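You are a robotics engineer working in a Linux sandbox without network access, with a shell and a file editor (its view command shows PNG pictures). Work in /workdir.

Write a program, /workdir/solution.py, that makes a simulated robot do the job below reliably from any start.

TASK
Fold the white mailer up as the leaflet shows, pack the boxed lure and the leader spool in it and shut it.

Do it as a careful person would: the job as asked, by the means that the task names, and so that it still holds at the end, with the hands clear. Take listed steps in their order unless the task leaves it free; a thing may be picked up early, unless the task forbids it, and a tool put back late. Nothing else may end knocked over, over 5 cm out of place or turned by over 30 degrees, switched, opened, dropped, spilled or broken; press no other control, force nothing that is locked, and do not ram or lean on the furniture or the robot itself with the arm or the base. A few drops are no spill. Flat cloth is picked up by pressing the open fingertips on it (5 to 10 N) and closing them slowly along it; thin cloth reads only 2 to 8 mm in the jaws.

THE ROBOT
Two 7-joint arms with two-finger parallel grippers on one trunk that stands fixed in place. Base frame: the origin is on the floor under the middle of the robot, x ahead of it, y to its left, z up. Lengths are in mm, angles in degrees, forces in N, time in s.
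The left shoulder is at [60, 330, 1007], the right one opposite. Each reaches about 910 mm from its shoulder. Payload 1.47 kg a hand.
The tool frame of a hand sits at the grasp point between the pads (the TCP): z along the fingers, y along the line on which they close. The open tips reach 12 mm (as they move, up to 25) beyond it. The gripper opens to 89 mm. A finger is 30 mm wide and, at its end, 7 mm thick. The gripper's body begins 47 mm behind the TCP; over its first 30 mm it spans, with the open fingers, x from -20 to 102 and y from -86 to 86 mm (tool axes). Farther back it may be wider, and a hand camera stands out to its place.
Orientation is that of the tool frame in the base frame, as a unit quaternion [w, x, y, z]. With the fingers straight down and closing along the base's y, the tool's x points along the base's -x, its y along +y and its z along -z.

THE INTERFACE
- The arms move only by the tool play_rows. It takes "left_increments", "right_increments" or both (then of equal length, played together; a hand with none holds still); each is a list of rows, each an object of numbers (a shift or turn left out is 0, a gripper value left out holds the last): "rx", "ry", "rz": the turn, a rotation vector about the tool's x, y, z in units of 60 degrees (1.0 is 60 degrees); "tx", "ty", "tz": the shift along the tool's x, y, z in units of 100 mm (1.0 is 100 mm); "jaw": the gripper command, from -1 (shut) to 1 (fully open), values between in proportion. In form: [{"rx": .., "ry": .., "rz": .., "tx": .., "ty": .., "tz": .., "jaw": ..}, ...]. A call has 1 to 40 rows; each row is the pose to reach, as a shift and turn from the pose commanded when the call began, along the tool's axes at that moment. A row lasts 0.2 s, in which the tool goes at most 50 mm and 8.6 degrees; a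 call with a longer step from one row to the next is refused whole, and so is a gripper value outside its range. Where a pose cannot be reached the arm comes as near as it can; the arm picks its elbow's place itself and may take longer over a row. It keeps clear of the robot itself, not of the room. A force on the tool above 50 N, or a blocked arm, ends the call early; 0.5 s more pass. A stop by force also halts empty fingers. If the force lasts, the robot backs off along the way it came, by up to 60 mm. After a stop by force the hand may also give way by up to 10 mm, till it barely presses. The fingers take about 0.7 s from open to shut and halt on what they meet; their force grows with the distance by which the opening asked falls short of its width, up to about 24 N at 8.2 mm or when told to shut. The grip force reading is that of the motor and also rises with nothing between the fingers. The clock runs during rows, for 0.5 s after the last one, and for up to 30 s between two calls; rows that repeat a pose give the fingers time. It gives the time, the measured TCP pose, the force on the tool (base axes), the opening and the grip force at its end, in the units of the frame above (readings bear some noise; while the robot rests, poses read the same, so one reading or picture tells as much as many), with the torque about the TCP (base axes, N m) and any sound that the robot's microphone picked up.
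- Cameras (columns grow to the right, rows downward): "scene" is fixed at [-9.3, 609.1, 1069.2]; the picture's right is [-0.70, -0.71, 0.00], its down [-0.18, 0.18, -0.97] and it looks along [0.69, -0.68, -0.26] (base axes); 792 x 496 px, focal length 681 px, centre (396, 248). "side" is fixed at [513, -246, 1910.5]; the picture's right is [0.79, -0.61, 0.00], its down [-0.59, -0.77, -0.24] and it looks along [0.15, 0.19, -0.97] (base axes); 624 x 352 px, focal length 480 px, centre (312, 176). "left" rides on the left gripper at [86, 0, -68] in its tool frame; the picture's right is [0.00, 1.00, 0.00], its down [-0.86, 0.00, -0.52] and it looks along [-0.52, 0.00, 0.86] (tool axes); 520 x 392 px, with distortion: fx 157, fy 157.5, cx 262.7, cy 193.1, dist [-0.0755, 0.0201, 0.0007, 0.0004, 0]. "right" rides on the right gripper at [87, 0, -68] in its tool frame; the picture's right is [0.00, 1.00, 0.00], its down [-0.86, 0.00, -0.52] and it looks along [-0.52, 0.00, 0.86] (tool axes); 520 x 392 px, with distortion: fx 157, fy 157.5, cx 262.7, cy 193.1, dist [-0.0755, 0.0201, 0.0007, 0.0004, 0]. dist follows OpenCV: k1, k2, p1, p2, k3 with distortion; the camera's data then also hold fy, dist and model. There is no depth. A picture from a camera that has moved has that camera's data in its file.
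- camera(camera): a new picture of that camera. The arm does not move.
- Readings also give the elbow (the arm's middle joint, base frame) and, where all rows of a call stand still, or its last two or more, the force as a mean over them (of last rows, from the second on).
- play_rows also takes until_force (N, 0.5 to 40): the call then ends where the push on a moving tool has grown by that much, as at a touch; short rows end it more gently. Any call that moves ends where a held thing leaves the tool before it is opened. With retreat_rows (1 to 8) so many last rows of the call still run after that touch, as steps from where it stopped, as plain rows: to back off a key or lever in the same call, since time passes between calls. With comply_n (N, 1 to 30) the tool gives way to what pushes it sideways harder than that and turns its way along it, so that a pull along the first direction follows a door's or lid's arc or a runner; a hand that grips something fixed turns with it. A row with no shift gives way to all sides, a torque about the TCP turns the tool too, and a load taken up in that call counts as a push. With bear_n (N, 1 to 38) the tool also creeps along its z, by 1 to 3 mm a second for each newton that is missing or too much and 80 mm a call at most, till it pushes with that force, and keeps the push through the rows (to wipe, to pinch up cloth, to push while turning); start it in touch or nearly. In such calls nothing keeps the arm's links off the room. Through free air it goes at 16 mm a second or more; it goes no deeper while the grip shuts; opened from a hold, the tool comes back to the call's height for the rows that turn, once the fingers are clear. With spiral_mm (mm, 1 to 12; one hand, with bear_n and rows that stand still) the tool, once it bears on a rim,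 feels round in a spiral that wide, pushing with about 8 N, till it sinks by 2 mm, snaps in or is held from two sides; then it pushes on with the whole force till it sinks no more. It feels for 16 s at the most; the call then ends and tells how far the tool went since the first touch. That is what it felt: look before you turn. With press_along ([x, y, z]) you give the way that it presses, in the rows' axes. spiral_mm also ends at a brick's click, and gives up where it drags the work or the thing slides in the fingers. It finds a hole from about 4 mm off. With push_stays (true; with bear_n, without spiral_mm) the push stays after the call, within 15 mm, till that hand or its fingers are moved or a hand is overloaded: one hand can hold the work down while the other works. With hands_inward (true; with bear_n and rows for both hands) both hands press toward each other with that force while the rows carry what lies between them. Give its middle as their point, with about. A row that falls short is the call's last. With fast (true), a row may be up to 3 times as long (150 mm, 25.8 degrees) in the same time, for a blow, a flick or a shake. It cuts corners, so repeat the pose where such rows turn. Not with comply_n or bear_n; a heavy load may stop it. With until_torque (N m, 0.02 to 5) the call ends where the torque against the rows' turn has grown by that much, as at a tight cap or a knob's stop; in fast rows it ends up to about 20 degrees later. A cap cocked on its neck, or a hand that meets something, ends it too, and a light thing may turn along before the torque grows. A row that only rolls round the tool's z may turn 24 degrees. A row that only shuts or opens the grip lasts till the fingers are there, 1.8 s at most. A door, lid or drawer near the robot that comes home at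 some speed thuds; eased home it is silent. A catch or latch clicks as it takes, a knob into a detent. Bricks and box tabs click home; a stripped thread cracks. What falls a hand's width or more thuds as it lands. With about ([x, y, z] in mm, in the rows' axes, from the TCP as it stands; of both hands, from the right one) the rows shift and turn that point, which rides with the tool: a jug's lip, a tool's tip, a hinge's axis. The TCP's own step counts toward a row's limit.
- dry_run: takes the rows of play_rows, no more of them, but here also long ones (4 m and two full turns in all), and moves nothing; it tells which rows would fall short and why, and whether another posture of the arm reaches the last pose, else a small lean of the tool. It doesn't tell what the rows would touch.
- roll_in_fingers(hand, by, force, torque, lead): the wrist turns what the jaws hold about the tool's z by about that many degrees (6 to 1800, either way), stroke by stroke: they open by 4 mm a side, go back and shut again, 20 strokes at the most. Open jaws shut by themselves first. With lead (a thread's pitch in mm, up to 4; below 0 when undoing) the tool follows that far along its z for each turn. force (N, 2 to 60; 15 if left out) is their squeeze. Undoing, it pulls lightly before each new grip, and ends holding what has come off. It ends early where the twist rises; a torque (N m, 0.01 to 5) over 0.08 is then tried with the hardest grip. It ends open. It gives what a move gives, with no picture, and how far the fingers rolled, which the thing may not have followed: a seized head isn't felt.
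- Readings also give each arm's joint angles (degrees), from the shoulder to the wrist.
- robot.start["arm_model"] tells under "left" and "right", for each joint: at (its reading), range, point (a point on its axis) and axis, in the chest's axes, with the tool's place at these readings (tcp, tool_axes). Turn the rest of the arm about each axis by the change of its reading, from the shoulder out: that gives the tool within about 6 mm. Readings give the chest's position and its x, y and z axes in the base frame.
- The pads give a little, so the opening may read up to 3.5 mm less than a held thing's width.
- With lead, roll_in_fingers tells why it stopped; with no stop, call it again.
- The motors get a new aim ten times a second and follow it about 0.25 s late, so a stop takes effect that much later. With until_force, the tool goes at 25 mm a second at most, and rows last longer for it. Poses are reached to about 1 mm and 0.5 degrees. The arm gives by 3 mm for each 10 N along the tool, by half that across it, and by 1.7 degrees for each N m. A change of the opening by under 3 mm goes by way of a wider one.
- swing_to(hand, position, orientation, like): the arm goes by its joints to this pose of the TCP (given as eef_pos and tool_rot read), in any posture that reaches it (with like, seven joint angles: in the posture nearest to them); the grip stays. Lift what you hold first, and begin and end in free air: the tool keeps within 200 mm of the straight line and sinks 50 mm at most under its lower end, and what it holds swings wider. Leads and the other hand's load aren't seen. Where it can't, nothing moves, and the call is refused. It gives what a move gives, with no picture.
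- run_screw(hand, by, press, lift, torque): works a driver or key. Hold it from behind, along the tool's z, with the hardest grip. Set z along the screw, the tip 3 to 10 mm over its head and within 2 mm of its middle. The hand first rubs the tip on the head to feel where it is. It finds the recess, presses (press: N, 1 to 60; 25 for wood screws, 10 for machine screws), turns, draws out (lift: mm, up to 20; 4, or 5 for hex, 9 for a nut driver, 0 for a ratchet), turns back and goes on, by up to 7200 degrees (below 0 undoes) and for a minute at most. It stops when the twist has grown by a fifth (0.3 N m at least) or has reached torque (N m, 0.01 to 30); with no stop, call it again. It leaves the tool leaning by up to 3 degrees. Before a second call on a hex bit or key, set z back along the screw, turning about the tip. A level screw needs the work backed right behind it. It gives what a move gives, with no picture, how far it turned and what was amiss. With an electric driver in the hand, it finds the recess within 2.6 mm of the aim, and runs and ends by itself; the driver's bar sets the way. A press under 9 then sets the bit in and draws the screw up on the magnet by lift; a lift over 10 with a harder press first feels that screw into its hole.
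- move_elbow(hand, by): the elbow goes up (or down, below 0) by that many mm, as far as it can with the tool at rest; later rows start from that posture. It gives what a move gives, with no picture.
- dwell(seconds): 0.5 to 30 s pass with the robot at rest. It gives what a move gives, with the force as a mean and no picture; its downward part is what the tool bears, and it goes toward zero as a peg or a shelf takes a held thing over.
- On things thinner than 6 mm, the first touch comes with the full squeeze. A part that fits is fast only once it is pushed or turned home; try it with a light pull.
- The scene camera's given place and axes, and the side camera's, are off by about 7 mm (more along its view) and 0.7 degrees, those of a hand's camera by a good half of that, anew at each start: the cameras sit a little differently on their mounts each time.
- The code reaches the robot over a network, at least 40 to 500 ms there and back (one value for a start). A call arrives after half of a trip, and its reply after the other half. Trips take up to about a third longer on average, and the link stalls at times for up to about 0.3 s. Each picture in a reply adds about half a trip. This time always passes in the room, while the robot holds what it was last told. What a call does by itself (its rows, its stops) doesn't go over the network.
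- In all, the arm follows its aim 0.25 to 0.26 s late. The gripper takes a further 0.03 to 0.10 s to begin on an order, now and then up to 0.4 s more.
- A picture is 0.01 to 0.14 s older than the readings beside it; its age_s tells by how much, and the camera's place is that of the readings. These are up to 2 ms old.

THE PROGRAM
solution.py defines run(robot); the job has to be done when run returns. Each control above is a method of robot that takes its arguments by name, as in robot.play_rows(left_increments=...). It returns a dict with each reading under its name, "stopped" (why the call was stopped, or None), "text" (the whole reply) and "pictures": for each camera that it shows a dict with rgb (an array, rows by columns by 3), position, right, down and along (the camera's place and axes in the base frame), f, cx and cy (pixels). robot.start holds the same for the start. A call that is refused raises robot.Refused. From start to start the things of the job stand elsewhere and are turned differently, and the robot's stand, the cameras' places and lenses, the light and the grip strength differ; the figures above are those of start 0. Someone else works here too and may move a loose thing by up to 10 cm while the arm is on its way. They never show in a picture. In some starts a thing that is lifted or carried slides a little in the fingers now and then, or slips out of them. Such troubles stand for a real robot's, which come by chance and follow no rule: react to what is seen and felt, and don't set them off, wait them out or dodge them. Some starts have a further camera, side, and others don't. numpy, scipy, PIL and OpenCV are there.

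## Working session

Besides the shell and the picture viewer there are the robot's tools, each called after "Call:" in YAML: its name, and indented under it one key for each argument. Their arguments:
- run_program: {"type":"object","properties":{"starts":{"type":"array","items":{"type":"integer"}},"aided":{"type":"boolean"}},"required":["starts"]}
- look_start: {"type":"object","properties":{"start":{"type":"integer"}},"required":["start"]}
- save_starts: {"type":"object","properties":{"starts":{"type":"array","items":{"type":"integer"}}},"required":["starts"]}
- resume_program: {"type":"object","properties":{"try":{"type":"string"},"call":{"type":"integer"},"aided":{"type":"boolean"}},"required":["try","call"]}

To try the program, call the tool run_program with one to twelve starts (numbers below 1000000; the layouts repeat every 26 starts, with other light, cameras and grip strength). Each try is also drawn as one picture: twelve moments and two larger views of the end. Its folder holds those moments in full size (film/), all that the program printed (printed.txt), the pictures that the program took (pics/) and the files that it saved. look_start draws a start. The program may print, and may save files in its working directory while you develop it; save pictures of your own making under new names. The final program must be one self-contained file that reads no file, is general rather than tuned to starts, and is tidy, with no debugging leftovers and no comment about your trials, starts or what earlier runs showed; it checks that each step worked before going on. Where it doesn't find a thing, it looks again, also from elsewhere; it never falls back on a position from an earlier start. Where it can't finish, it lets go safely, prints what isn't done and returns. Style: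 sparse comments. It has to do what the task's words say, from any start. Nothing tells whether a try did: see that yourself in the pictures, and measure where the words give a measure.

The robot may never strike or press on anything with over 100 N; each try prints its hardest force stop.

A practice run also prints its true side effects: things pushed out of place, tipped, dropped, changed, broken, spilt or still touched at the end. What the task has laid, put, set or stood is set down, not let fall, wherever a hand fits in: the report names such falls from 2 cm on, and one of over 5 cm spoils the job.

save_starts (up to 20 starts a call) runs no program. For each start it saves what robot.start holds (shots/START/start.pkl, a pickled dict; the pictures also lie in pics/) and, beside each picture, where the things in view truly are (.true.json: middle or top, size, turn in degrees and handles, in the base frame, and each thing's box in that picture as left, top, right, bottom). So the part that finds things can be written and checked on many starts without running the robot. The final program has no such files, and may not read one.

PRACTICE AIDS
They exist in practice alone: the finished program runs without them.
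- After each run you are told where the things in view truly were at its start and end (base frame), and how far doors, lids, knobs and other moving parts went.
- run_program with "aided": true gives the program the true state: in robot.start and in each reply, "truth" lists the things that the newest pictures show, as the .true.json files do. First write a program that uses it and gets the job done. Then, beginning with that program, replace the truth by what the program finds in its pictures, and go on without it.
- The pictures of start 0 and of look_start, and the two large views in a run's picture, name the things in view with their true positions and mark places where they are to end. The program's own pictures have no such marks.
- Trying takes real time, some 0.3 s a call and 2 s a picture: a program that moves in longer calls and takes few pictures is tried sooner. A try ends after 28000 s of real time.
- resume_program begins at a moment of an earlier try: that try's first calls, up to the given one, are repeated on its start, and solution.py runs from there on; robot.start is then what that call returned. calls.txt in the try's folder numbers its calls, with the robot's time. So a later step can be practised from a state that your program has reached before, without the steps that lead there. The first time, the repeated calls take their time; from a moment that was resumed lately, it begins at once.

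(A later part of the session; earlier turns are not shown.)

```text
truly, at the start (base frame, mm): white mailer middle [580.0, 48.0, 741.0], turned -107.0 degrees; boxed lure middle [741.0, 325.0, 749.0], turned -150.0 degrees; white mailer inside top [583.0, 46.0, 743.0], turned -107.0 degrees; leader spool middle [647.0, -311.0, 748.0], turned 83.0 degrees; white mailer right inner wall middle [522.0, -135.0, 741.0], turned to 0.0 degrees (shut 90.0, open 0.0); white mailer right wall top middle [532.0, -103.0, 741.0], turned to 0.0 degrees (shut 90.0, open 0.0); white mailer right outer wall middle [542.0, -71.0, 741.0], turned to -0.0 degrees (shut 90.0, open 0.0); white mailer right front ear middle [461.0, -37.0, 741.0], turned to -0.0 degrees (shut 90.0, open 0.0); white mailer right back ear middle [629.0, -90.0, 741.0], turned to 0.0 degrees (shut 90.0, open 0.0); white mailer front wall middle [494.0, 74.0, 741.0], turned to 0.0 degrees (shut 90.0, open 0.0); white mailer right lid wing middle [718.0, -106.0, 741.0], turned to 0.0 degrees (shut 90.0, open 0.0); white mailer back wall middle [665.0, 21.0, 741.0], turned to -0.0 degrees (shut 90.0, open 0.0); white mailer lid middle [749.0, -6.0, 741.0], turned to -0.0 degrees (shut 90.0, open 0.0); white mailer left front ear middle [530.0, 185.0, 741.0], turned to -0.0 degrees (shut 90.0, open 0.0); white mailer left outer wall middle [617.0, 166.0, 741.0], turned to -0.0 degrees (shut 90.0, open 0.0); white mailer left back ear middle [698.0, 132.0, 741.0], turned to 0.0 degrees (shut 90.0, open 0.0)
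truly, at the end (base frame, mm): white mailer middle [589.0, 12.0, 741.0], turned -83.0 degrees; boxed lure middle [741.0, 325.0, 749.0], turned -150.0 degrees; white mailer inside top [593.0, 13.0, 743.0], turned -83.0 degrees; leader spool middle [647.0, -311.0, 748.0], turned 83.0 degrees; white mailer left inner wall middle [570.0, 163.0, 811.0], turned to 51.7 degrees (shut 90.0, open 0.0); white mailer left wall top middle [571.0, 157.0, 779.0], turned to -4.6 degrees (shut 90.0, open 0.0); white mailer left front ear middle [535.0, 102.0, 776.0], turned to 77.3 degrees (shut 90.0, open 0.0); white mailer left lid wing middle [655.0, 126.0, 859.0], turned to 0.2 degrees (shut 90.0, open 0.0); white mailer left outer wall middle [574.0, 129.0, 760.0], turned to 36.0 degrees (shut 90.0, open 0.0); white mailer right inner wall middle [603.0, -106.0, 806.0], turned to 75.8 degrees (shut 90.0, open 0.0); white mailer right wall top middle [606.0, -128.0, 784.0], turned to 24.8 degrees (shut 90.0, open 0.0); white mailer right front ear middle [558.0, -88.0, 776.0], turned to 76.8 degrees (shut 90.0, open 0.0); white mailer left back ear middle [616.0, 113.0, 775.0], turned to 74.4 degrees (shut 90.0, open 0.0); white mailer right outer wall middle [603.0, -104.0, 761.0], turned to 40.3 degrees (shut 90.0, open 0.0); white mailer right lid wing middle [681.0, -82.0, 859.0], turned to 0.0 degrees (shut 90.0, open 0.0); white mailer front wall middle [522.0, 4.0, 771.0], turned to 74.8 degrees (shut 90.0, open 0.0)
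truly, parts that move: white mailer right inner wall turns from 90 (shut) to 0 (open) degrees: 0 at the start, 0 to 134.5 on the way, 75.8 at the end; white mailer right wall top turns from 90 (shut) to 0 (open) degrees: 0 at the start, -4.1 to 99.1 on the way, 24.8 at the end; white mailer right outer wall turns from 90 (shut) to 0 (open) degrees: -0 at the start, -0 to 91.1 on the way, 40.3 at the end; white mailer right front ear turns from 90 (shut) to 0 (open) degrees: -0 at the start, -18.2 to 148.5 on the way, 76.8 at the end; white mailer right back ear turns from 90 (shut) to 0 (open) degrees: 0 at the start, -74.9 to 146.1 on the way, 78.4 at the end; white mailer front wall turns from 90 (shut) to 0 (open) degrees: 0 at the start, 0 to 143.3 on the way, 74.8 at the end; white mailer right lid wing turns from 90 (shut) to 0 (open) degrees: 0 at the start, 0 to 0 on the way, 0 at the end; white mailer back wall turns from 90 (shut) to 0 (open) degrees: -0 at the start, -0 to 161.4 on the way, 80.2 at the end
Stopped: the mailer cannot be made out. Not done: fold the left side, pack the boxed lure, pack the leader spool, shut the lid.

start 267: the program ran to its end; ended at 782 s after 303 calls; force stops 0; side effects: none; picture: runs/060_start267/film.png
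truly, at the start (base frame, mm): white mailer middle [570.0, 0.0, 741.0], turned -69.0 degrees; boxed lure middle [686.0, 269.0, 749.0], turned 107.0 degrees; white mailer inside top [573.0, 2.0, 743.0], turned -69.0 degrees; leader spool middle [769.0, -155.0, 748.0], turned -3.0 degrees; white mailer right front ear middle [529.0, -140.0, 741.0], turned to -0.0 degrees (shut 90.0, open 0.0); white mailer front wall middle [486.0, -32.0, 741.0], turned to 0.0 degrees (shut 90.0, open 0.0); white mailer right outer wall middle [614.0, -116.0, 741.0], turned to -0.0 degrees (shut 90.0, open 0.0); white mailer right wall top middle [626.0, -147.0, 741.0], turned to 0.0 degrees (shut 90.0, open 0.0); white mailer right inner wall middle [638.0, -178.0, 741.0], turned to 0.0 degrees (shut 90.0, open 0.0); white mailer left front ear middle [446.0, 77.0, 741.0], turned to -0.0 degrees (shut 90.0, open 0.0); white mailer right back ear middle [694.0, -77.0, 741.0], turned to 0.0 degrees (shut 90.0, open 0.0); white mailer back wall middle [653.0, 32.0, 741.0], turned to -0.0 degrees (shut 90.0, open 0.0); white mailer left outer wall middle [525.0, 116.0, 741.0], turned to -0.0 degrees (shut 90.0, open 0.0); white mailer left wall top middle [513.0, 148.0, 741.0], turned to 0.0 degrees (shut 90.0, open 0.0)
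truly, at the end (base frame, mm): white mailer middle [543.0, 9.0, 741.0], turned -91.0 degrees; boxed lure middle [575.0, 4.0, 752.0], turned 89.0 degrees; white mailer inside top [547.0, 9.0, 743.0], turned -91.0 degrees; leader spool middle [520.0, 8.0, 751.0], turned 36.0 degrees; white mailer right wall top middle [542.0, -82.0, 803.0], turned to 80.4 degrees (shut 90.0, open 0.0); white mailer left wall top middle [544.0, 99.0, 803.0], turned to 80.0 degrees (shut 90.0, open 0.0); white mailer right outer wall middle [542.0, -85.0, 772.0], turned to 89.6 degrees (shut 90.0, open 0.0); white mailer right lid wing middle [543.0, -69.0, 778.0], turned to 101.9 degrees (shut 90.0, open 0.0); white mailer right inner wall middle [542.0, -78.0, 774.0], turned to 98.9 degrees (shut 90.0, open 0.0); white mailer left outer wall middle [544.0, 102.0, 772.0], turned to 89.6 degrees (shut 90.0, open 0.0); white mailer left inner wall middle [544.0, 95.0, 774.0], turned to 99.3 degrees (shut 90.0, open 0.0); white mailer left lid wing middle [544.0, 86.0, 778.0], turned to 103.0 degrees (shut 90.0, open 0.0); white mailer right front ear middle [509.0, -81.0, 771.0], turned to 89.5 degrees (shut 90.0, open 0.0); white mailer right back ear middle [574.0, -82.0, 770.0], turned to 89.5 degrees (shut 90.0, open 0.0); white mailer left front ear middle [511.0, 99.0, 771.0], turned to 89.5 degrees (shut 90.0, open 0.0); white mailer left back ear middle [576.0, 98.0, 770.0], turned to 89.5 degrees (shut 90.0, open 0.0)
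truly, parts that move: white mailer right front ear turns from 90 (shut) to 0 (open) degrees: -0 at the start, -16.3 to 148.7 on the way, 89.5 at the end; white mailer front wall turns from 90 (shut) to 0 (open) degrees: 0 at the start, 0 to 142.5 on the way, 89.1 at the end; white mailer right outer wall turns from 90 (shut) to 0 (open) degrees: -0 at the start, -0 to 90.4 on the way, 89.6 at the end; white mailer right wall top turns from 90 (shut) to 0 (open) degrees: 0 at the start, -0.7 to 93.1 on the way, 80.4 at the end; white mailer right inner wall turns from 90 (shut) to 0 (open) degrees: 0 at the start, -0.2 to 109.8 on the way, 98.9 at the end; white mailer left front ear turns from 90 (shut) to 0 (open) degrees: -0 at the start, -16.3 to 146.8 on the way, 89.5 at the end; white mailer right back ear turns from 90 (shut) to 0 (open) degrees: 0 at the start, -75 to 143.4 on the way, 89.5 at the end; white mailer back wall turns from 90 (shut) to 0 (open) degrees: -0 at the start, -0 to 161.5 on the way, 91.3 at the end
The mailer is folded, packed and shut.

start 268: the program ran to its end; ended at 958 s after 340 calls; force stops 0; side effects: none; picture: runs/060_start268/film.png
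truly, at the start (base frame, mm): white mailer middle [631.0, -164.0, 741.0], turned 52.0 degrees; boxed lure middle [567.0, 186.0, 749.0], turned -83.0 degrees; white mailer inside top [628.0, -162.0, 743.0], turned 52.0 degrees; leader spool middle [848.0, -370.0, 748.0], turned 113.0 degrees; white mailer left inner wall middle [515.0, -315.0, 741.0], turned to 0.0 degrees (shut 90.0, open 0.0); white mailer left wall top middle [535.0, -289.0, 741.0], turned to 0.0 degrees (shut 90.0, open 0.0); white mailer left back ear middle [491.0, -202.0, 741.0], turned to 0.0 degrees (shut 90.0, open 0.0); white mailer left outer wall middle [556.0, -262.0, 741.0], turned to -0.0 degrees (shut 90.0, open 0.0); white mailer left lid wing middle [426.0, -138.0, 741.0], turned to 0.0 degrees (shut 90.0, open 0.0); white mailer left front ear middle [630.0, -310.0, 741.0], turned to -0.0 degrees (shut 90.0, open 0.0); white mailer tuck flap middle [424.0, -4.0, 741.0], turned to -0.0 degrees (shut 90.0, open 0.0); white mailer back wall middle [560.0, -109.0, 741.0], turned to -0.0 degrees (shut 90.0, open 0.0); white mailer lid middle [491.0, -56.0, 741.0], turned to -0.0 degrees (shut 90.0, open 0.0); white mailer right lid wing middle [554.0, 28.0, 741.0], turned to 0.0 degrees (shut 90.0, open 0.0); white mailer front wall middle [702.0, -219.0, 741.0], turned to 0.0 degrees (shut 90.0, open 0.0); white mailer right back ear middle [632.0, -18.0, 741.0], turned to 0.0 degrees (shut 90.0, open 0.0)
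truly, at the end (base frame, mm): white mailer middle [543.0, 8.0, 741.0], turned -90.0 degrees; boxed lure middle [574.0, 10.0, 752.0], turned -91.0 degrees; white mailer inside top [547.0, 8.0, 743.0], turned -90.0 degrees; leader spool middle [519.0, 7.0, 751.0], turned 153.0 degrees; white mailer right wall top middle [542.0, -82.0, 803.0], turned to 81.0 degrees (shut 90.0, open 0.0); white mailer left wall top middle [543.0, 98.0, 803.0], turned to 79.9 degrees (shut 90.0, open 0.0); white mailer right outer wall middle [542.0, -85.0, 772.0], turned to 89.6 degrees (shut 90.0, open 0.0); white mailer left outer wall middle [543.0, 102.0, 772.0], turned to 89.6 degrees (shut 90.0, open 0.0); white mailer right lid wing middle [543.0, -69.0, 778.0], turned to 102.0 degrees (shut 90.0, open 0.0); white mailer right inner wall middle [542.0, -78.0, 774.0], turned to 98.2 degrees (shut 90.0, open 0.0); white mailer left inner wall middle [543.0, 95.0, 774.0], turned to 99.4 degrees (shut 90.0, open 0.0); white mailer left lid wing middle [543.0, 85.0, 778.0], turned to 103.0 degrees (shut 90.0, open 0.0); white mailer right front ear middle [509.0, -82.0, 771.0], turned to 89.5 degrees (shut 90.0, open 0.0); white mailer right back ear middle [575.0, -82.0, 770.0], turned to 89.5 degrees (shut 90.0, open 0.0); white mailer left front ear middle [510.0, 98.0, 771.0], turned to 89.5 degrees (shut 90.0, open 0.0); white mailer left back ear middle [575.0, 98.0, 770.0], turned to 89.5 degrees (shut 90.0, open 0.0)
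truly, parts that move: white mailer left inner wall turns from 90 (shut) to 0 (open) degrees: 0 at the start, -0.4 to 109.2 on the way, 99.4 at the end; white mailer left wall top turns from 90 (shut) to 0 (open) degrees: 0 at the start, 0 to 91.5 on the way, 79.9 at the end; white mailer left back ear turns from 90 (shut) to 0 (open) degrees: 0 at the start, -74.8 to 142.7 on the way, 89.5 at the end; white mailer left outer wall turns from 90 (shut) to 0 (open) degrees: -0 at the start, -0 to 90.4 on the way, 89.6 at the end; white mailer left lid wing turns from 90 (shut) to 0 (open) degrees: 0 at the start, -0.5 to 172 on the way, 103 at the end; white mailer left front ear turns from 90 (shut) to 0 (open) degrees: -0 at the start, -17.2 to 147.6 on the way, 89.5 at the end; white mailer tuck flap turns from 90 (shut) to 0 (open) degrees: -0 at the start, -0.3 to 114.3 on the way, 88.5 at the end; white mailer back wall turns from 90 (shut) to 0 (open) degrees: -0 at the start, -0 to 161.4 on the way, 91.3 at the end
The mailer is folded, packed and shut.

start 269: the program ran to its end; ended at 741 s after 297 calls; force stops 0; side effects: none; picture: runs/060_start269/film.png
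truly, at the start (base frame, mm): white mailer middle [535.0, -35.0, 741.0], turned -82.0 degrees; boxed lure middle [816.0, 393.0, 749.0], turned 71.0 degrees; white mailer inside top [539.0, -34.0, 743.0], turned -82.0 degrees; leader spool middle [712.0, -311.0, 748.0], turned 57.0 degrees; white mailer right front ear middle [464.0, -162.0, 741.0], turned to -0.0 degrees (shut 90.0, open 0.0); white mailer right outer wall middle [553.0, -158.0, 741.0], turned to -0.0 degrees (shut 90.0, open 0.0); white mailer right wall top middle [558.0, -191.0, 741.0], turned to 0.0 degrees (shut 90.0, open 0.0); white mailer front wall middle [447.0, -47.0, 741.0], turned to 0.0 degrees (shut 90.0, open 0.0); white mailer right inner wall middle [562.0, -224.0, 741.0], turned to 0.0 degrees (shut 90.0, open 0.0); white mailer right back ear middle [639.0, -137.0, 741.0], turned to 0.0 degrees (shut 90.0, open 0.0); white mailer left front ear middle [432.0, 68.0, 741.0], turned to -0.0 degrees (shut 90.0, open 0.0); white mailer back wall middle [624.0, -22.0, 741.0], turned to -0.0 degrees (shut 90.0, open 0.0); white mailer left outer wall middle [518.0, 88.0, 741.0], turned to -0.0 degrees (shut 90.0, open 0.0); white mailer right lid wing middle [727.0, -113.0, 741.0], turned to 0.0 degrees (shut 90.0, open 0.0)
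truly, at the end (base frame, mm): white mailer middle [543.0, 10.0, 741.0], turned -90.0 degrees; boxed lure middle [575.0, 6.0, 752.0], turned 89.0 degrees; white mailer inside top [547.0, 10.0, 743.0], turned -90.0 degrees; leader spool middle [519.0, 9.0, 751.0], turned 98.0 degrees; white mailer right wall top middle [543.0, -80.0, 803.0], turned to 80.0 degrees (shut 90.0, open 0.0); white mailer left wall top middle [543.0, 100.0, 803.0], turned to 80.2 degrees (shut 90.0, open 0.0); white mailer right outer wall middle [543.0, -83.0, 772.0], turned to 89.6 degrees (shut 90.0, open 0.0); white mailer left outer wall middle [543.0, 104.0, 772.0], turned to 89.6 degrees (shut 90.0, open 0.0); white mailer right lid wing middle [543.0, -67.0, 778.0], turned to 102.9 degrees (shut 90.0, open 0.0); white mailer right inner wall middle [543.0, -76.0, 774.0], turned to 99.2 degrees (shut 90.0, open 0.0); white mailer left lid wing middle [543.0, 87.0, 778.0], turned to 101.7 degrees (shut 90.0, open 0.0); white mailer left inner wall middle [543.0, 96.0, 774.0], turned to 99.0 degrees (shut 90.0, open 0.0); white mailer right front ear middle [509.0, -80.0, 771.0], turned to 89.5 degrees (shut 90.0, open 0.0); white mailer left front ear middle [509.0, 100.0, 771.0], turned to 89.5 degrees (shut 90.0, open 0.0); white mailer right back ear middle [575.0, -80.0, 770.0], turned to 89.5 degrees (shut 90.0, open 0.0); white mailer left back ear middle [575.0, 100.0, 770.0], turned to 89.5 degrees (shut 90.0, open 0.0)
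truly, parts that move: white mailer right front ear turns from 90 (shut) to 0 (open) degrees: -0 at the start, -17.4 to 150.8 on the way, 89.5 at the end; white mailer right outer wall turns from 90 (shut) to 0 (open) degrees: -0 at the start, -0 to 90.4 on the way, 89.6 at the end; white mailer right wall top turns from 90 (shut) to 0 (open) degrees: 0 at the start, -0.7 to 94.5 on the way, 80 at the end; white mailer front wall turns from 90 (shut) to 0 (open) degrees: 0 at the start, 0 to 143 on the way, 89.1 at the end; white mailer right inner wall turns from 90 (shut) to 0 (open) degrees: 0 at the start, -1.3 to 108.9 on the way, 99.2 at the end; white mailer right back ear turns from 90 (shut) to 0 (open) degrees: 0 at the start, -74.3 to 144.5 on the way, 89.5 at the end; white mailer left front ear turns from 90 (shut) to 0 (open) degrees: -0 at the start, -17.4 to 147.2 on the way, 89.5 at the end; white mailer back wall turns from 90 (shut) to 0 (open) degrees: -0 at the start, -0 to 161.3 on the way, 91.3 at the end
The mailer is folded, packed and shut.

start 270: the program ran to its end; ended at 783 s after 304 calls; force stops 0; side effects: none; picture: runs/060_start270/film.png
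truly, at the start (base frame, mm): white mailer middle [557.0, 112.0, 741.0], turned -108.0 degrees; boxed lure middle [791.0, 502.0, 749.0], turned 161.0 degrees; white mailer inside top [560.0, 111.0, 743.0], turned -108.0 degrees; leader spool middle [790.0, -109.0, 748.0], turned 36.0 degrees; white mailer right inner wall middle [498.0, -70.0, 741.0], turned to 0.0 degrees (shut 90.0, open 0.0); white mailer right wall top middle [508.0, -38.0, 741.0], turned to 0.0 degrees (shut 90.0, open 0.0); white mailer right outer wall middle [518.0, -6.0, 741.0], turned to -0.0 degrees (shut 90.0, open 0.0); white mailer right front ear middle [437.0, 29.0, 741.0], turned to -0.0 degrees (shut 90.0, open 0.0); white mailer left front ear middle [509.0, 250.0, 741.0], turned to -0.0 degrees (shut 90.0, open 0.0); white mailer left inner wall middle [616.0, 294.0, 741.0], turned to 0.0 degrees (shut 90.0, open 0.0); white mailer left wall top middle [605.0, 262.0, 741.0], turned to 0.0 degrees (shut 90.0, open 0.0); white mailer right back ear middle [605.0, -25.0, 741.0], turned to 0.0 degrees (shut 90.0, open 0.0); white mailer left outer wall middle [595.0, 230.0, 741.0], turned to -0.0 degrees (shut 90.0, open 0.0); white mailer right lid wing middle [694.0, -42.0, 741.0], turned to 0.0 degrees (shut 90.0, open 0.0); white mailer front wall middle [472.0, 140.0, 741.0], turned to 0.0 degrees (shut 90.0, open 0.0); white mailer left back ear middle [676.0, 195.0, 741.0], turned to 0.0 degrees (shut 90.0, open 0.0)
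truly, at the end (base frame, mm): white mailer middle [543.0, 11.0, 741.0], turned -90.0 degrees; boxed lure middle [574.0, 11.0, 752.0], turned -90.0 degrees; white mailer inside top [547.0, 11.0, 743.0], turned -90.0 degrees; leader spool middle [521.0, 10.0, 751.0], turned 78.0 degrees; white mailer right wall top middle [543.0, -80.0, 803.0], turned to 80.1 degrees (shut 90.0, open 0.0); white mailer left wall top middle [543.0, 101.0, 803.0], turned to 80.5 degrees (shut 90.0, open 0.0); white mailer right outer wall middle [543.0, -83.0, 772.0], turned to 89.6 degrees (shut 90.0, open 0.0); white mailer right lid wing middle [543.0, -67.0, 778.0], turned to 101.9 degrees (shut 90.0, open 0.0); white mailer right inner wall middle [543.0, -76.0, 774.0], turned to 99.1 degrees (shut 90.0, open 0.0); white mailer left outer wall middle [543.0, 104.0, 772.0], turned to 89.6 degrees (shut 90.0, open 0.0); white mailer right front ear middle [510.0, -80.0, 771.0], turned to 89.5 degrees (shut 90.0, open 0.0); white mailer left inner wall middle [543.0, 97.0, 774.0], turned to 98.8 degrees (shut 90.0, open 0.0); white mailer left lid wing middle [543.0, 88.0, 778.0], turned to 102.9 degrees (shut 90.0, open 0.0); white mailer right back ear middle [575.0, -79.0, 770.0], turned to 89.5 degrees (shut 90.0, open 0.0); white mailer left front ear middle [509.0, 101.0, 771.0], turned to 89.5 degrees (shut 90.0, open 0.0); white mailer left back ear middle [575.0, 101.0, 770.0], turned to 89.5 degrees (shut 90.0, open 0.0)
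truly, parts that move: white mailer right inner wall turns from 90 (shut) to 0 (open) degrees: 0 at the start, -0.5 to 109 on the way, 99.1 at the end; white mailer right wall top turns from 90 (shut) to 0 (open) degrees: 0 at the start, -0.7 to 93.2 on the way, 80.1 at the end; white mailer right outer wall turns from 90 (shut) to 0 (open) degrees: -0 at the start, -0 to 90.4 on the way, 89.6 at the end; white mailer right front ear turns from 90 (shut) to 0 (open) degrees: -0 at the start, -19.4 to 151.9 on the way, 89.5 at the end; white mailer left front ear turns from 90 (shut) to 0 (open) degrees: -0 at the start, -19.4 to 146.9 on the way, 89.5 at the end; white mailer left inner wall turns from 90 (shut) to 0 (open) degrees: 0 at the start, -0.8 to 109.9 on the way, 98.8 at the end; white mailer left wall top turns from 90 (shut) to 0 (open) degrees: 0 at the start, 0 to 91.5 on the way, 80.5 at the end; white mailer right back ear turns from 90 (shut) to 0 (open) degrees: 0 at the start, -76 to 144.2 on the way, 89.5 at the end
The mailer is folded, packed and shut.

start 271: the program ran to its end; ended at 762 s after 303 calls; force stops 0; side effects: none; picture: runs/060_start271/film.png
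truly, at the start (base frame, mm): white mailer middle [568.0, -96.0, 741.0], turned -79.0 degrees; boxed lure middle [791.0, 186.0, 749.0], turned 18.0 degrees; white mailer inside top [572.0, -95.0, 743.0], turned -79.0 degrees; leader spool middle [750.0, -429.0, 748.0], turned 114.0 degrees
truly, at the end (base frame, mm): white mailer middle [542.0, 9.0, 741.0], turned -90.0 degrees; boxed lure middle [573.0, 7.0, 752.0], turned 89.0 degrees; white mailer inside top [546.0, 8.0, 743.0], turned -90.0 degrees; leader spool middle [517.0, 8.0, 751.0], turned 153.0 degrees; white mailer right wall top middle [541.0, -82.0, 803.0], turned to 80.3 degrees (shut 90.0, open 0.0); white mailer left wall top middle [542.0, 99.0, 803.0], turned to 79.9 degrees (shut 90.0, open 0.0); white mailer right outer wall middle [541.0, -85.0, 772.0], turned to 89.6 degrees (shut 90.0, open 0.0); white mailer right lid wing middle [542.0, -68.0, 778.0], turned to 103.0 degrees (shut 90.0, open 0.0); white mailer right inner wall middle [541.0, -78.0, 774.0], turned to 98.9 degrees (shut 90.0, open 0.0); white mailer left outer wall middle [542.0, 102.0, 772.0], turned to 89.6 degrees (shut 90.0, open 0.0); white mailer left lid wing middle [542.0, 86.0, 778.0], turned to 101.8 degrees (shut 90.0, open 0.0); white mailer left inner wall middle [542.0, 95.0, 774.0], turned to 99.3 degrees (shut 90.0, open 0.0); white mailer right front ear middle [508.0, -81.0, 771.0], turned to 89.5 degrees (shut 90.0, open 0.0); white mailer right back ear middle [574.0, -82.0, 770.0], turned to 89.5 degrees (shut 90.0, open 0.0); white mailer left front ear middle [509.0, 99.0, 771.0], turned to 89.5 degrees (shut 90.0, open 0.0); white mailer left back ear middle [575.0, 98.0, 770.0], turned to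 89.5 degrees (shut 90.0, open 0.0)
truly, parts that move: white mailer left inner wall turns from 90 (shut) to 0 (open) degrees: 0 at the start, -0.1 to 110.4 on the way, 99.3 at the end; white mailer left wall top turns from 90 (shut) to 0 (open) degrees: 0 at the start, 0 to 90.9 on the way, 79.9 at the end; white mailer left outer wall turns from 90 (shut) to 0 (open) degrees: -0 at the start, -0 to 90.4 on the way, 89.6 at the end; white mailer left front ear turns from 90 (shut) to 0 (open) degrees: -0 at the start, -17.2 to 146.8 on the way, 89.5 at the end; white mailer left back ear turns from 90 (shut) to 0 (open) degrees: 0 at the start, -75 to 142.1 on the way, 89.5 at the end; white mailer left lid wing turns from 90 (shut) to 0 (open) degrees: 0 at the start, -0.4 to 172 on the way, 101.8 at the end; white mailer front wall turns from 90 (shut) to 0 (open) degrees: 0 at the start, 0 to 142.9 on the way, 89.1 at the end; white mailer back wall turns from 90 (shut) to 0 (open) degrees: -0 at the start, -0 to 161.5 on the way, 91.3 at the end
The mailer is folded, packed and shut.
```

```bash
cd /workdir/runs; ls 060_start262 060_start262/pics 060_start262/film; cat 060_start262/printed.txt 060_start266/printed.txt; sed -n 1,5p 060_start262/calls.txt | cut -c1-400
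```

```text
060_start262:
calls.txt
film
film.png
pics
printed.txt
solution.py

060_start262/film:
00_0s.png
01_24s.png
02_57s.png
03_102s.png
04_128s.png
05_175s.png
06_223s.png
07_281s.png
08_357s.png
09_496s.png
10_618s.png
11_741s.png

060_start262/pics:
000_left.json
000_left.png
000_right.json
000_right.png
000_scene.json
000_scene.png
000_side.json
000_side.png
006_left.json
006_left.png
007_right.json
007_right.png
010_left.json
010_left.png
011_right.json
011_right.png
021_left.json
021_left.png
030_left.json
030_left.png
032_right.json
032_right.png
041_right.json
041_right.png
044_left.json
044_left.png
045_right.json
045_right.png
053_left.json
053_left.png
054_right.json
054_right.png
063_left.json
063_left.png
064_right.json
064_right.png
072_left.json
072_left.png
073_right.json
073_right.png
081_left.json
081_left.png
082_right.json
082_right.png
090_left.json
090_left.png
091_right.json
091_right.png
098_left.json
098_left.png
099_right.json
099_right.png
101_left.json
101_left.png
102_right.json
102_right.png
105_left.json
105_left.png
106_right.json
106_right.png
108_left.json
108_left.png
109_right.json
109_right.png
119_left.json
119_left.png
132_left.json
132_left.png
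140_left.json
140_left.png
150_left.json
150_left.png
159_left.json
159_left.png
162_right.json
162_right.png
169_right.json
169_right.png
175_right.json
175_right.png
184_right.json
184_right.png
198_right.json
198_right.png
222_right.json
222_right.png
226_left.json
226_left.png
231_left.json
231_left.png
240_left.json
240_left.png
253_left.json
253_left.png
275_left.json
275_left.png
291_left.json
291_left.png
307_left.json
307_left.png
324_left.json
324_left.png
Stopped: the left outer will not stay folded. Not done: fold the left side, pack the boxed lure, pack the leader spool, shut the lid.
Stopped: the mailer cannot be made out. Not done: fold the left side, pack the boxed lure, pack the leader spool, shut the lid.
1 5.7 s swing_to
2 11.2 s swing_to
3 12.0 s play_rows
4 12.1 s camera
5 12.3 s camera
```

View /workdir/runs/060_start262/film.png

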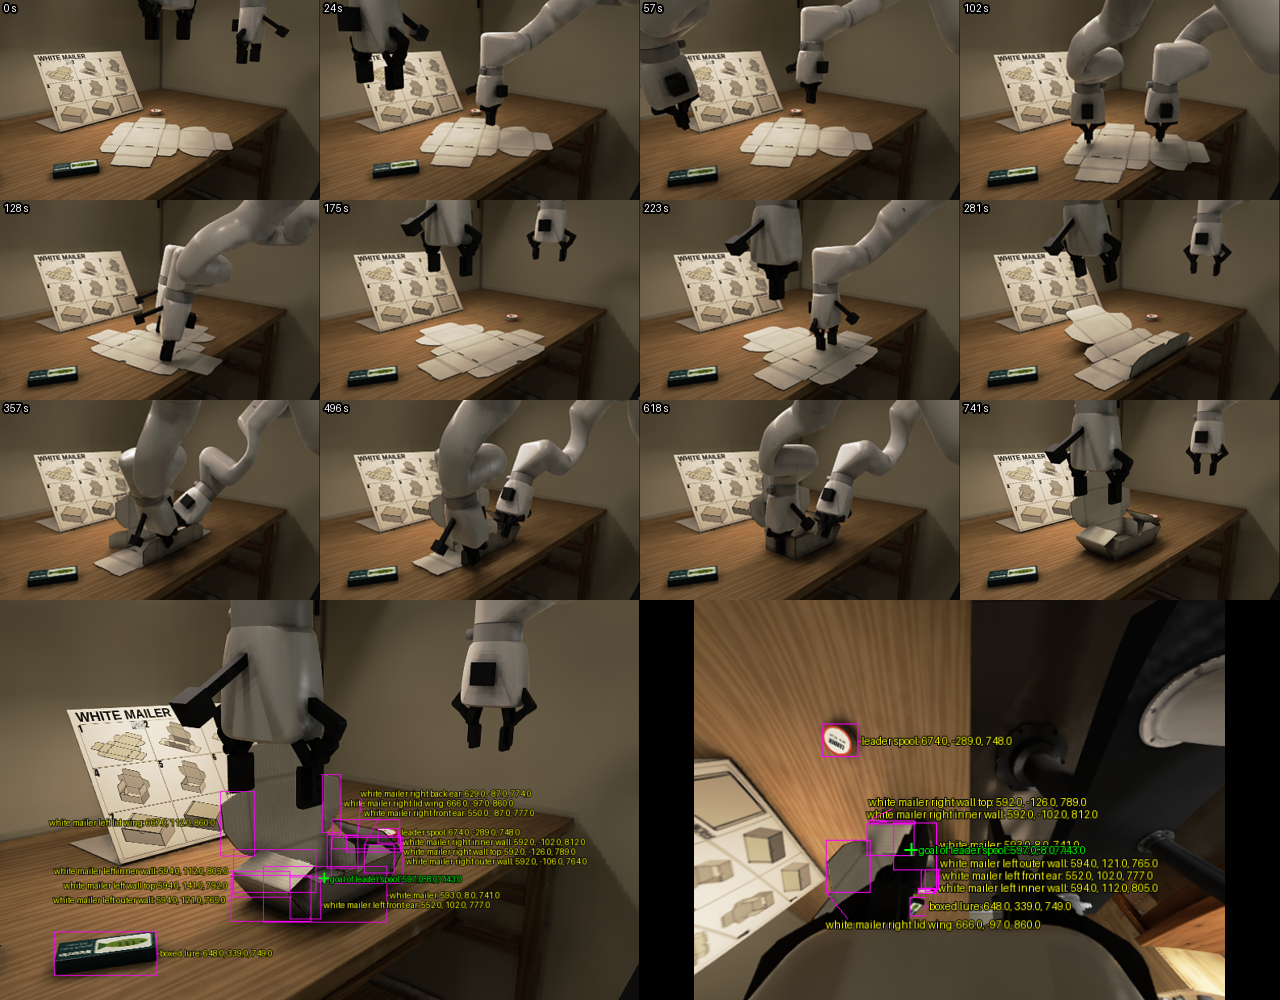

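```bash
cd /workdir/runs; sed -n 140,200p 060_start262/calls.txt | tr '\n' ';' | sed 's/play_rows/p/g; s/ s / /g'; echo; sed -n 100,263p 060_start266/calls.txt | tr '\n' ';' | sed 's/play_rows/p/g; s/ s / /g'; ls 060_start266/pics | grep png | tr '\n' ' '; cat ../dev/sheet.py
```

```text
140 346.2 p;141 347.6 p;142 347.7 camera;143 351.1 p;144 356.8 p;145 360.3 p;146 362.8 p;147 366.6 p;148 370.0 p;149 371.8 p;150 371.9 camera;151 376.5 p;152 379.5 p;153 383.8 p;154 385.6 p;155 388.2 p;156 391.1 p;157 393.3 p;158 397.9 p;159 401.1 p;160 402.5 p;161 405.9 p;162 406.1 camera;163 408.8 p;164 413.0 swing_to;165 415.4 p;166 419.7 p;167 422.5 p;168 425.0 p;169 428.2 p;170 429.7 p;171 432.9 p;172 436.7 p;173 439.1 p;174 441.9 p;175 445.1 p;176 447.2 p;177 449.0 p;178 452.0 p;179 453.2 p;180 454.6 p;181 456.6 p;182 462.1 swing_to;183 463.9 p;184 464.0 camera;185 469.0 p;186 471.4 p;187 471.5 camera;188 473.6 p;189 476.0 p;190 479.4 p;191 480.6 p;192 480.7 camera;193 484.6 p;194 490.3 p;195 493.7 p;196 496.3 p;197 500.8 p;198 504.3 p;199 506.1 p;200 506.3 camera;
100 252.8 p;101 256.2 p;102 258.0 p;103 258.1 camera;104 262.8 p;105 265.8 p;106 270.1 p;107 271.9 p;108 274.7 p;109 277.5 p;110 279.7 p;111 284.3 p;112 287.5 p;113 288.9 p;114 292.3 p;115 292.4 camera;116 295.9 p;117 300.1 swing_to;118 302.5 p;119 306.7 p;120 309.6 p;121 312.1 p;122 315.3 p;123 316.7 p;124 319.9 p;125 323.7 p;126 326.1 p;127 329.0 p;128 332.2 p;129 334.2 p;130 336.1 p;131 338.7 p;132 340.1 p;133 341.5 p;134 343.3 p;135 348.7 swing_to;136 350.8 p;137 350.9 camera;138 353.5 p;139 359.0 swing_to;140 361.5 p;141 366.8 p;142 370.3 p;143 374.3 p;144 376.3 p;145 378.1 p;146 381.9 p;147 385.5 p;148 387.0 p;149 389.6 p;150 395.0 swing_to;151 396.8 p;152 396.9 camera;153 400.1 p;154 405.6 swing_to;155 408.1 p;156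 413.3 p;157 416.2 p;158 417.0 p;159 420.9 p;160 423.0 p;161 424.8 p;162 428.6 p;163 432.2 p;164 433.7 p;165 434.6 p;166 436.6 p;167 442.1 swing_to;168 444.0 p;169 444.1 camera;170 449.3 p;171 450.9 p;172 451.0 camera;173 453.5 p;174 456.0 p;175 463.9 p;176 465.1 p;177 466.3 p;178 466.4 camera;179 469.6 p;180 475.2 p;181 478.7 p;182 481.1 p;183 484.9 p;184 488.3 p;185 490.1 p;186 490.2 camera;187 494.8 p;188 497.8 p;189 502.0 p;190 503.9 p;191 506.5 p;192 509.3 p;193 511.5 p;194 516.1 p;195 519.4 p;196 520.8 p;197 524.2 p;198 524.3 camera;199 527.2 p;200 531.4 swing_to;201 533.9 p;202 538.1 p;203 541.0 p;204 543.5 p;205 546.7 p;206 548.1 p;207 551.9 p;208 560.5 p;209 562.9 p;210 565.7 p;211 568.9 p;212 570.9 p;213 572.8 p;214 575.3 p;215 577.2 p;216 578.6 p;217 581.0 p;218 587.2 swing_to;219 589.0 p;220 589.1 camera;221 592.2 p;222 597.6 swing_to;223 600.2 p;224 605.4 p;225 608.9 p;226 612.7 p;227 615.1 p;228 618.0 p;229 621.2 p;230 623.2 p;231 625.0 p;232 628.0 p;233 629.5 p;234 631.9 p;235 637.4 swing_to;236 639.9 p;237 640.0 camera;238 643.4 p;239 643.5 camera;240 646.6 p;241 652.0 swing_to;242 654.6 p;243 658.8 p;244 661.8 p;245 665.7 p;246 668.1 p;247 670.9 p;248 674.1 p;249 676.1 p;250 678.0 p;251 681.0 p;252 682.6 p;253 685.1 p;254 690.6 swing_to;255 693.1 p;256 693.3 camera;257 696.6 p;258 696.7 camera;259 700.6 p;260 701.4 swing_to;261 705.6 p;262 707.0 p;263 707.8 swing_to;000_left.png 000_right.png 000_scene.png 000_side.png 005_left.png 006_right.png 009_left.png 010_right.png 020_left.png 021_right.png 030_left.png 031_right.png 039_left.png 040_right.png 042_left.png 043_right.png 046_left.png 047_right.png 049_left.png 050_right.png 062_left.png 076_left.png 085_left.png 095_left.png 105_left.png 108_right.png 114_right.png 121_right.png 131_right.png 145_right.png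 170_right.png 187_right.png 206_right.png 209_left.png 216_left.png 225_left.png 238_left.png 262_left.png 281_left.png 283_left.png 301_left.png 303_left.png import sys,pickle,glob,cv2,numpy as np
def sheet(ims,cols,name,labels=None):
    h=max(i.shape[0] for i in ims); w=max(i.shape[1] for i in ims)
    rows=(len(ims)+cols-1)//cols
    S=np.zeros((rows*h,cols*w,3),np.uint8)
    for k,i in enumerate(ims):
        i=np.ascontiguousarray(i if i.ndim==3 else np.dstack([i]*3)).copy()
        if labels: cv2.putText(i,str(labels[k]),(4,14),0,.5,(255,255,0),1)
        S[k//cols*h:k//cols*h+i.shape[0],k%cols*w:k%cols*w+i.shape[1]]=i
    cv2.imwrite(name,S[...,::-1])
if __name__=='__main__':
    fs=sorted(glob.glob(sys.argv[1])); a,b=int(sys.argv[2]),int(sys.argv[3]); fs=fs[a:b]
    ds=[pickle.load(open(f,'rb')) for f in fs]
    ims=[d['pic']['rgb'] if d['cam'] in('left','right') else cv2.resize(d['pic']['rgb'],(520,326)) for d in ds]
    sheet(ims,4,'/workdir/pics/s.png',[f[-24:-4]+' '+d['cam'] for f,d in zip(fs,ds)])
```

```bash
cd /workdir/dev; cp ../solution.py ../final_060.py; ./mk dbg.py
```

```text
(no output)
```

Call:
run_program:
  starts: [262,266]
  aided: true

```text
start 262: the program ran to its end; ended at 870 s after 341 calls; force stops 0; side effects: none; picture: runs/061_start262/film.png
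truly, at the start (base frame, mm): white mailer middle [683.0, -10.0, 741.0], turned 124.0 degrees; boxed lure middle [642.0, 282.0, 749.0], turned 58.0 degrees; white mailer inside top [680.0, -12.0, 743.0], turned 124.0 degrees; leader spool middle [839.0, -250.0, 748.0], turned -34.0 degrees; white mailer tuck flap middle [466.0, -156.0, 741.0], turned to -0.0 degrees (shut 90.0, open 0.0); white mailer lid middle [536.0, -109.0, 741.0], turned to -0.0 degrees (shut 90.0, open 0.0); white mailer left lid wing middle [593.0, -196.0, 741.0], turned to 0.0 degrees (shut 90.0, open 0.0); white mailer right lid wing middle [477.0, -22.0, 741.0], turned to 0.0 degrees (shut 90.0, open 0.0); white mailer back wall middle [609.0, -60.0, 741.0], turned to -0.0 degrees (shut 90.0, open 0.0); white mailer left back ear middle [674.0, -156.0, 741.0], turned to 0.0 degrees (shut 90.0, open 0.0); white mailer right inner wall middle [577.0, 149.0, 741.0], turned to 0.0 degrees (shut 90.0, open 0.0); white mailer right back ear middle [545.0, 37.0, 741.0], turned to 0.0 degrees (shut 90.0, open 0.0); white mailer right wall top middle [596.0, 121.0, 741.0], turned to 0.0 degrees (shut 90.0, open 0.0); white mailer right outer wall middle [614.0, 93.0, 741.0], turned to -0.0 degrees (shut 90.0, open 0.0); white mailer left outer wall middle [752.0, -113.0, 741.0], turned to -0.0 degrees (shut 90.0, open 0.0); white mailer right front ear middle [692.0, 135.0, 741.0], turned to -0.0 degrees (shut 90.0, open 0.0)
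truly, at the end (base frame, mm): white mailer middle [544.0, 8.0, 741.0], turned -90.0 degrees; boxed lure middle [576.0, 5.0, 752.0], turned 88.0 degrees; white mailer inside top [548.0, 8.0, 743.0], turned -90.0 degrees; leader spool middle [521.0, 8.0, 751.0], turned 6.0 degrees; white mailer left wall top middle [544.0, 98.0, 803.0], turned to 80.9 degrees (shut 90.0, open 0.0); white mailer right wall top middle [544.0, -82.0, 803.0], turned to 80.1 degrees (shut 90.0, open 0.0); white mailer left outer wall middle [544.0, 102.0, 772.0], turned to 89.6 degrees (shut 90.0, open 0.0); white mailer right outer wall middle [544.0, -85.0, 772.0], turned to 89.6 degrees (shut 90.0, open 0.0); white mailer left lid wing middle [545.0, 85.0, 778.0], turned to 102.9 degrees (shut 90.0, open 0.0); white mailer left inner wall middle [544.0, 95.0, 774.0], turned to 98.3 degrees (shut 90.0, open 0.0); white mailer right lid wing middle [544.0, -69.0, 778.0], turned to 101.6 degrees (shut 90.0, open 0.0); white mailer right inner wall middle [544.0, -78.0, 774.0], turned to 99.1 degrees (shut 90.0, open 0.0); white mailer left front ear middle [511.0, 98.0, 771.0], turned to 89.5 degrees (shut 90.0, open 0.0); white mailer right front ear middle [511.0, -82.0, 771.0], turned to 89.5 degrees (shut 90.0, open 0.0); white mailer left back ear middle [577.0, 98.0, 770.0], turned to 89.5 degrees (shut 90.0, open 0.0); white mailer right back ear middle [576.0, -82.0, 770.0], turned to 89.5 degrees (shut 90.0, open 0.0)
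truly, parts that move: white mailer tuck flap turns from 90 (shut) to 0 (open) degrees: -0 at the start, -0.2 to 105.7 on the way, 88.5 at the end; white mailer lid turns from 90 (shut) to 0 (open) degrees: -0 at the start, -4.7 to 91.1 on the way, 91 at the end; white mailer left lid wing turns from 90 (shut) to 0 (open) degrees: 0 at the start, -0.3 to 172 on the way, 102.9 at the end; white mailer right lid wing turns from 90 (shut) to 0 (open) degrees: 0 at the start, 0 to 172 on the way, 101.6 at the end; white mailer back wall turns from 90 (shut) to 0 (open) degrees: -0 at the start, -0 to 161.3 on the way, 91.3 at the end; white mailer left back ear turns from 90 (shut) to 0 (open) degrees: 0 at the start, -74.7 to 144.1 on the way, 89.5 at the end; white mailer right inner wall turns from 90 (shut) to 0 (open) degrees: 0 at the start, -1 to 108.1 on the way, 99.1 at the end; white mailer right back ear turns from 90 (shut) to 0 (open) degrees: 0 at the start, -74.7 to 145.2 on the way, 89.5 at the end
The mailer is folded, packed and shut.

start 266: the program ran to its end; ended at 740 s after 286 calls; force stops 0; side effects: none; picture: runs/061_start266/film.png
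truly, at the start (base frame, mm): white mailer middle [580.0, 48.0, 741.0], turned -107.0 degrees; boxed lure middle [741.0, 325.0, 749.0], turned -150.0 degrees; white mailer inside top [583.0, 46.0, 743.0], turned -107.0 degrees; leader spool middle [647.0, -311.0, 748.0], turned 83.0 degrees; white mailer right inner wall middle [522.0, -135.0, 741.0], turned to 0.0 degrees (shut 90.0, open 0.0); white mailer right wall top middle [532.0, -103.0, 741.0], turned to 0.0 degrees (shut 90.0, open 0.0); white mailer right outer wall middle [542.0, -71.0, 741.0], turned to -0.0 degrees (shut 90.0, open 0.0); white mailer right front ear middle [461.0, -37.0, 741.0], turned to -0.0 degrees (shut 90.0, open 0.0); white mailer right back ear middle [629.0, -90.0, 741.0], turned to 0.0 degrees (shut 90.0, open 0.0); white mailer front wall middle [494.0, 74.0, 741.0], turned to 0.0 degrees (shut 90.0, open 0.0); white mailer right lid wing middle [718.0, -106.0, 741.0], turned to 0.0 degrees (shut 90.0, open 0.0); white mailer back wall middle [665.0, 21.0, 741.0], turned to -0.0 degrees (shut 90.0, open 0.0); white mailer lid middle [749.0, -6.0, 741.0], turned to -0.0 degrees (shut 90.0, open 0.0); white mailer left front ear middle [530.0, 185.0, 741.0], turned to -0.0 degrees (shut 90.0, open 0.0); white mailer left outer wall middle [617.0, 166.0, 741.0], turned to -0.0 degrees (shut 90.0, open 0.0); white mailer left back ear middle [698.0, 132.0, 741.0], turned to 0.0 degrees (shut 90.0, open 0.0)
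truly, at the end (base frame, mm): white mailer middle [545.0, 10.0, 741.0], turned -90.0 degrees; boxed lure middle [576.0, 11.0, 752.0], turned -91.0 degrees; white mailer inside top [549.0, 10.0, 743.0], turned -90.0 degrees; leader spool middle [522.0, 9.0, 751.0], turned 122.0 degrees; white mailer left wall top middle [545.0, 100.0, 803.0], turned to 80.7 degrees (shut 90.0, open 0.0); white mailer right wall top middle [544.0, -80.0, 803.0], turned to 81.1 degrees (shut 90.0, open 0.0); white mailer left outer wall middle [545.0, 104.0, 772.0], turned to 89.6 degrees (shut 90.0, open 0.0); white mailer left inner wall middle [545.0, 96.0, 774.0], turned to 98.5 degrees (shut 90.0, open 0.0); white mailer left lid wing middle [545.0, 87.0, 778.0], turned to 102.9 degrees (shut 90.0, open 0.0); white mailer right outer wall middle [544.0, -83.0, 772.0], turned to 89.6 degrees (shut 90.0, open 0.0); white mailer right lid wing middle [545.0, -67.0, 778.0], turned to 102.9 degrees (shut 90.0, open 0.0); white mailer right inner wall middle [544.0, -76.0, 774.0], turned to 98.2 degrees (shut 90.0, open 0.0); white mailer left front ear middle [512.0, 100.0, 771.0], turned to 89.5 degrees (shut 90.0, open 0.0); white mailer left back ear middle [577.0, 100.0, 770.0], turned to 89.5 degrees (shut 90.0, open 0.0); white mailer right front ear middle [511.0, -80.0, 771.0], turned to 89.5 degrees (shut 90.0, open 0.0); white mailer right back ear middle [577.0, -80.0, 770.0], turned to 89.5 degrees (shut 90.0, open 0.0)
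truly, parts that move: white mailer right inner wall turns from 90 (shut) to 0 (open) degrees: 0 at the start, 0 to 105.4 on the way, 98.2 at the end; white mailer right wall top turns from 90 (shut) to 0 (open) degrees: 0 at the start, -0.6 to 99 on the way, 81.1 at the end; white mailer right outer wall turns from 90 (shut) to 0 (open) degrees: -0 at the start, -0 to 90.4 on the way, 89.6 at the end; white mailer right front ear turns from 90 (shut) to 0 (open) degrees: -0 at the start, -17.5 to 150.6 on the way, 89.5 at the end; white mailer right back ear turns from 90 (shut) to 0 (open) degrees: 0 at the start, -74.3 to 145.1 on the way, 89.5 at the end; white mailer front wall turns from 90 (shut) to 0 (open) degrees: 0 at the start, 0 to 143 on the way, 89.1 at the end; white mailer right lid wing turns from 90 (shut) to 0 (open) degrees: 0 at the start, 0 to 172 on the way, 102.9 at the end; white mailer back wall turns from 90 (shut) to 0 (open) degrees: -0 at the start, -0 to 161.3 on the way, 91.3 at the end
The mailer is folded, packed and shut.
```

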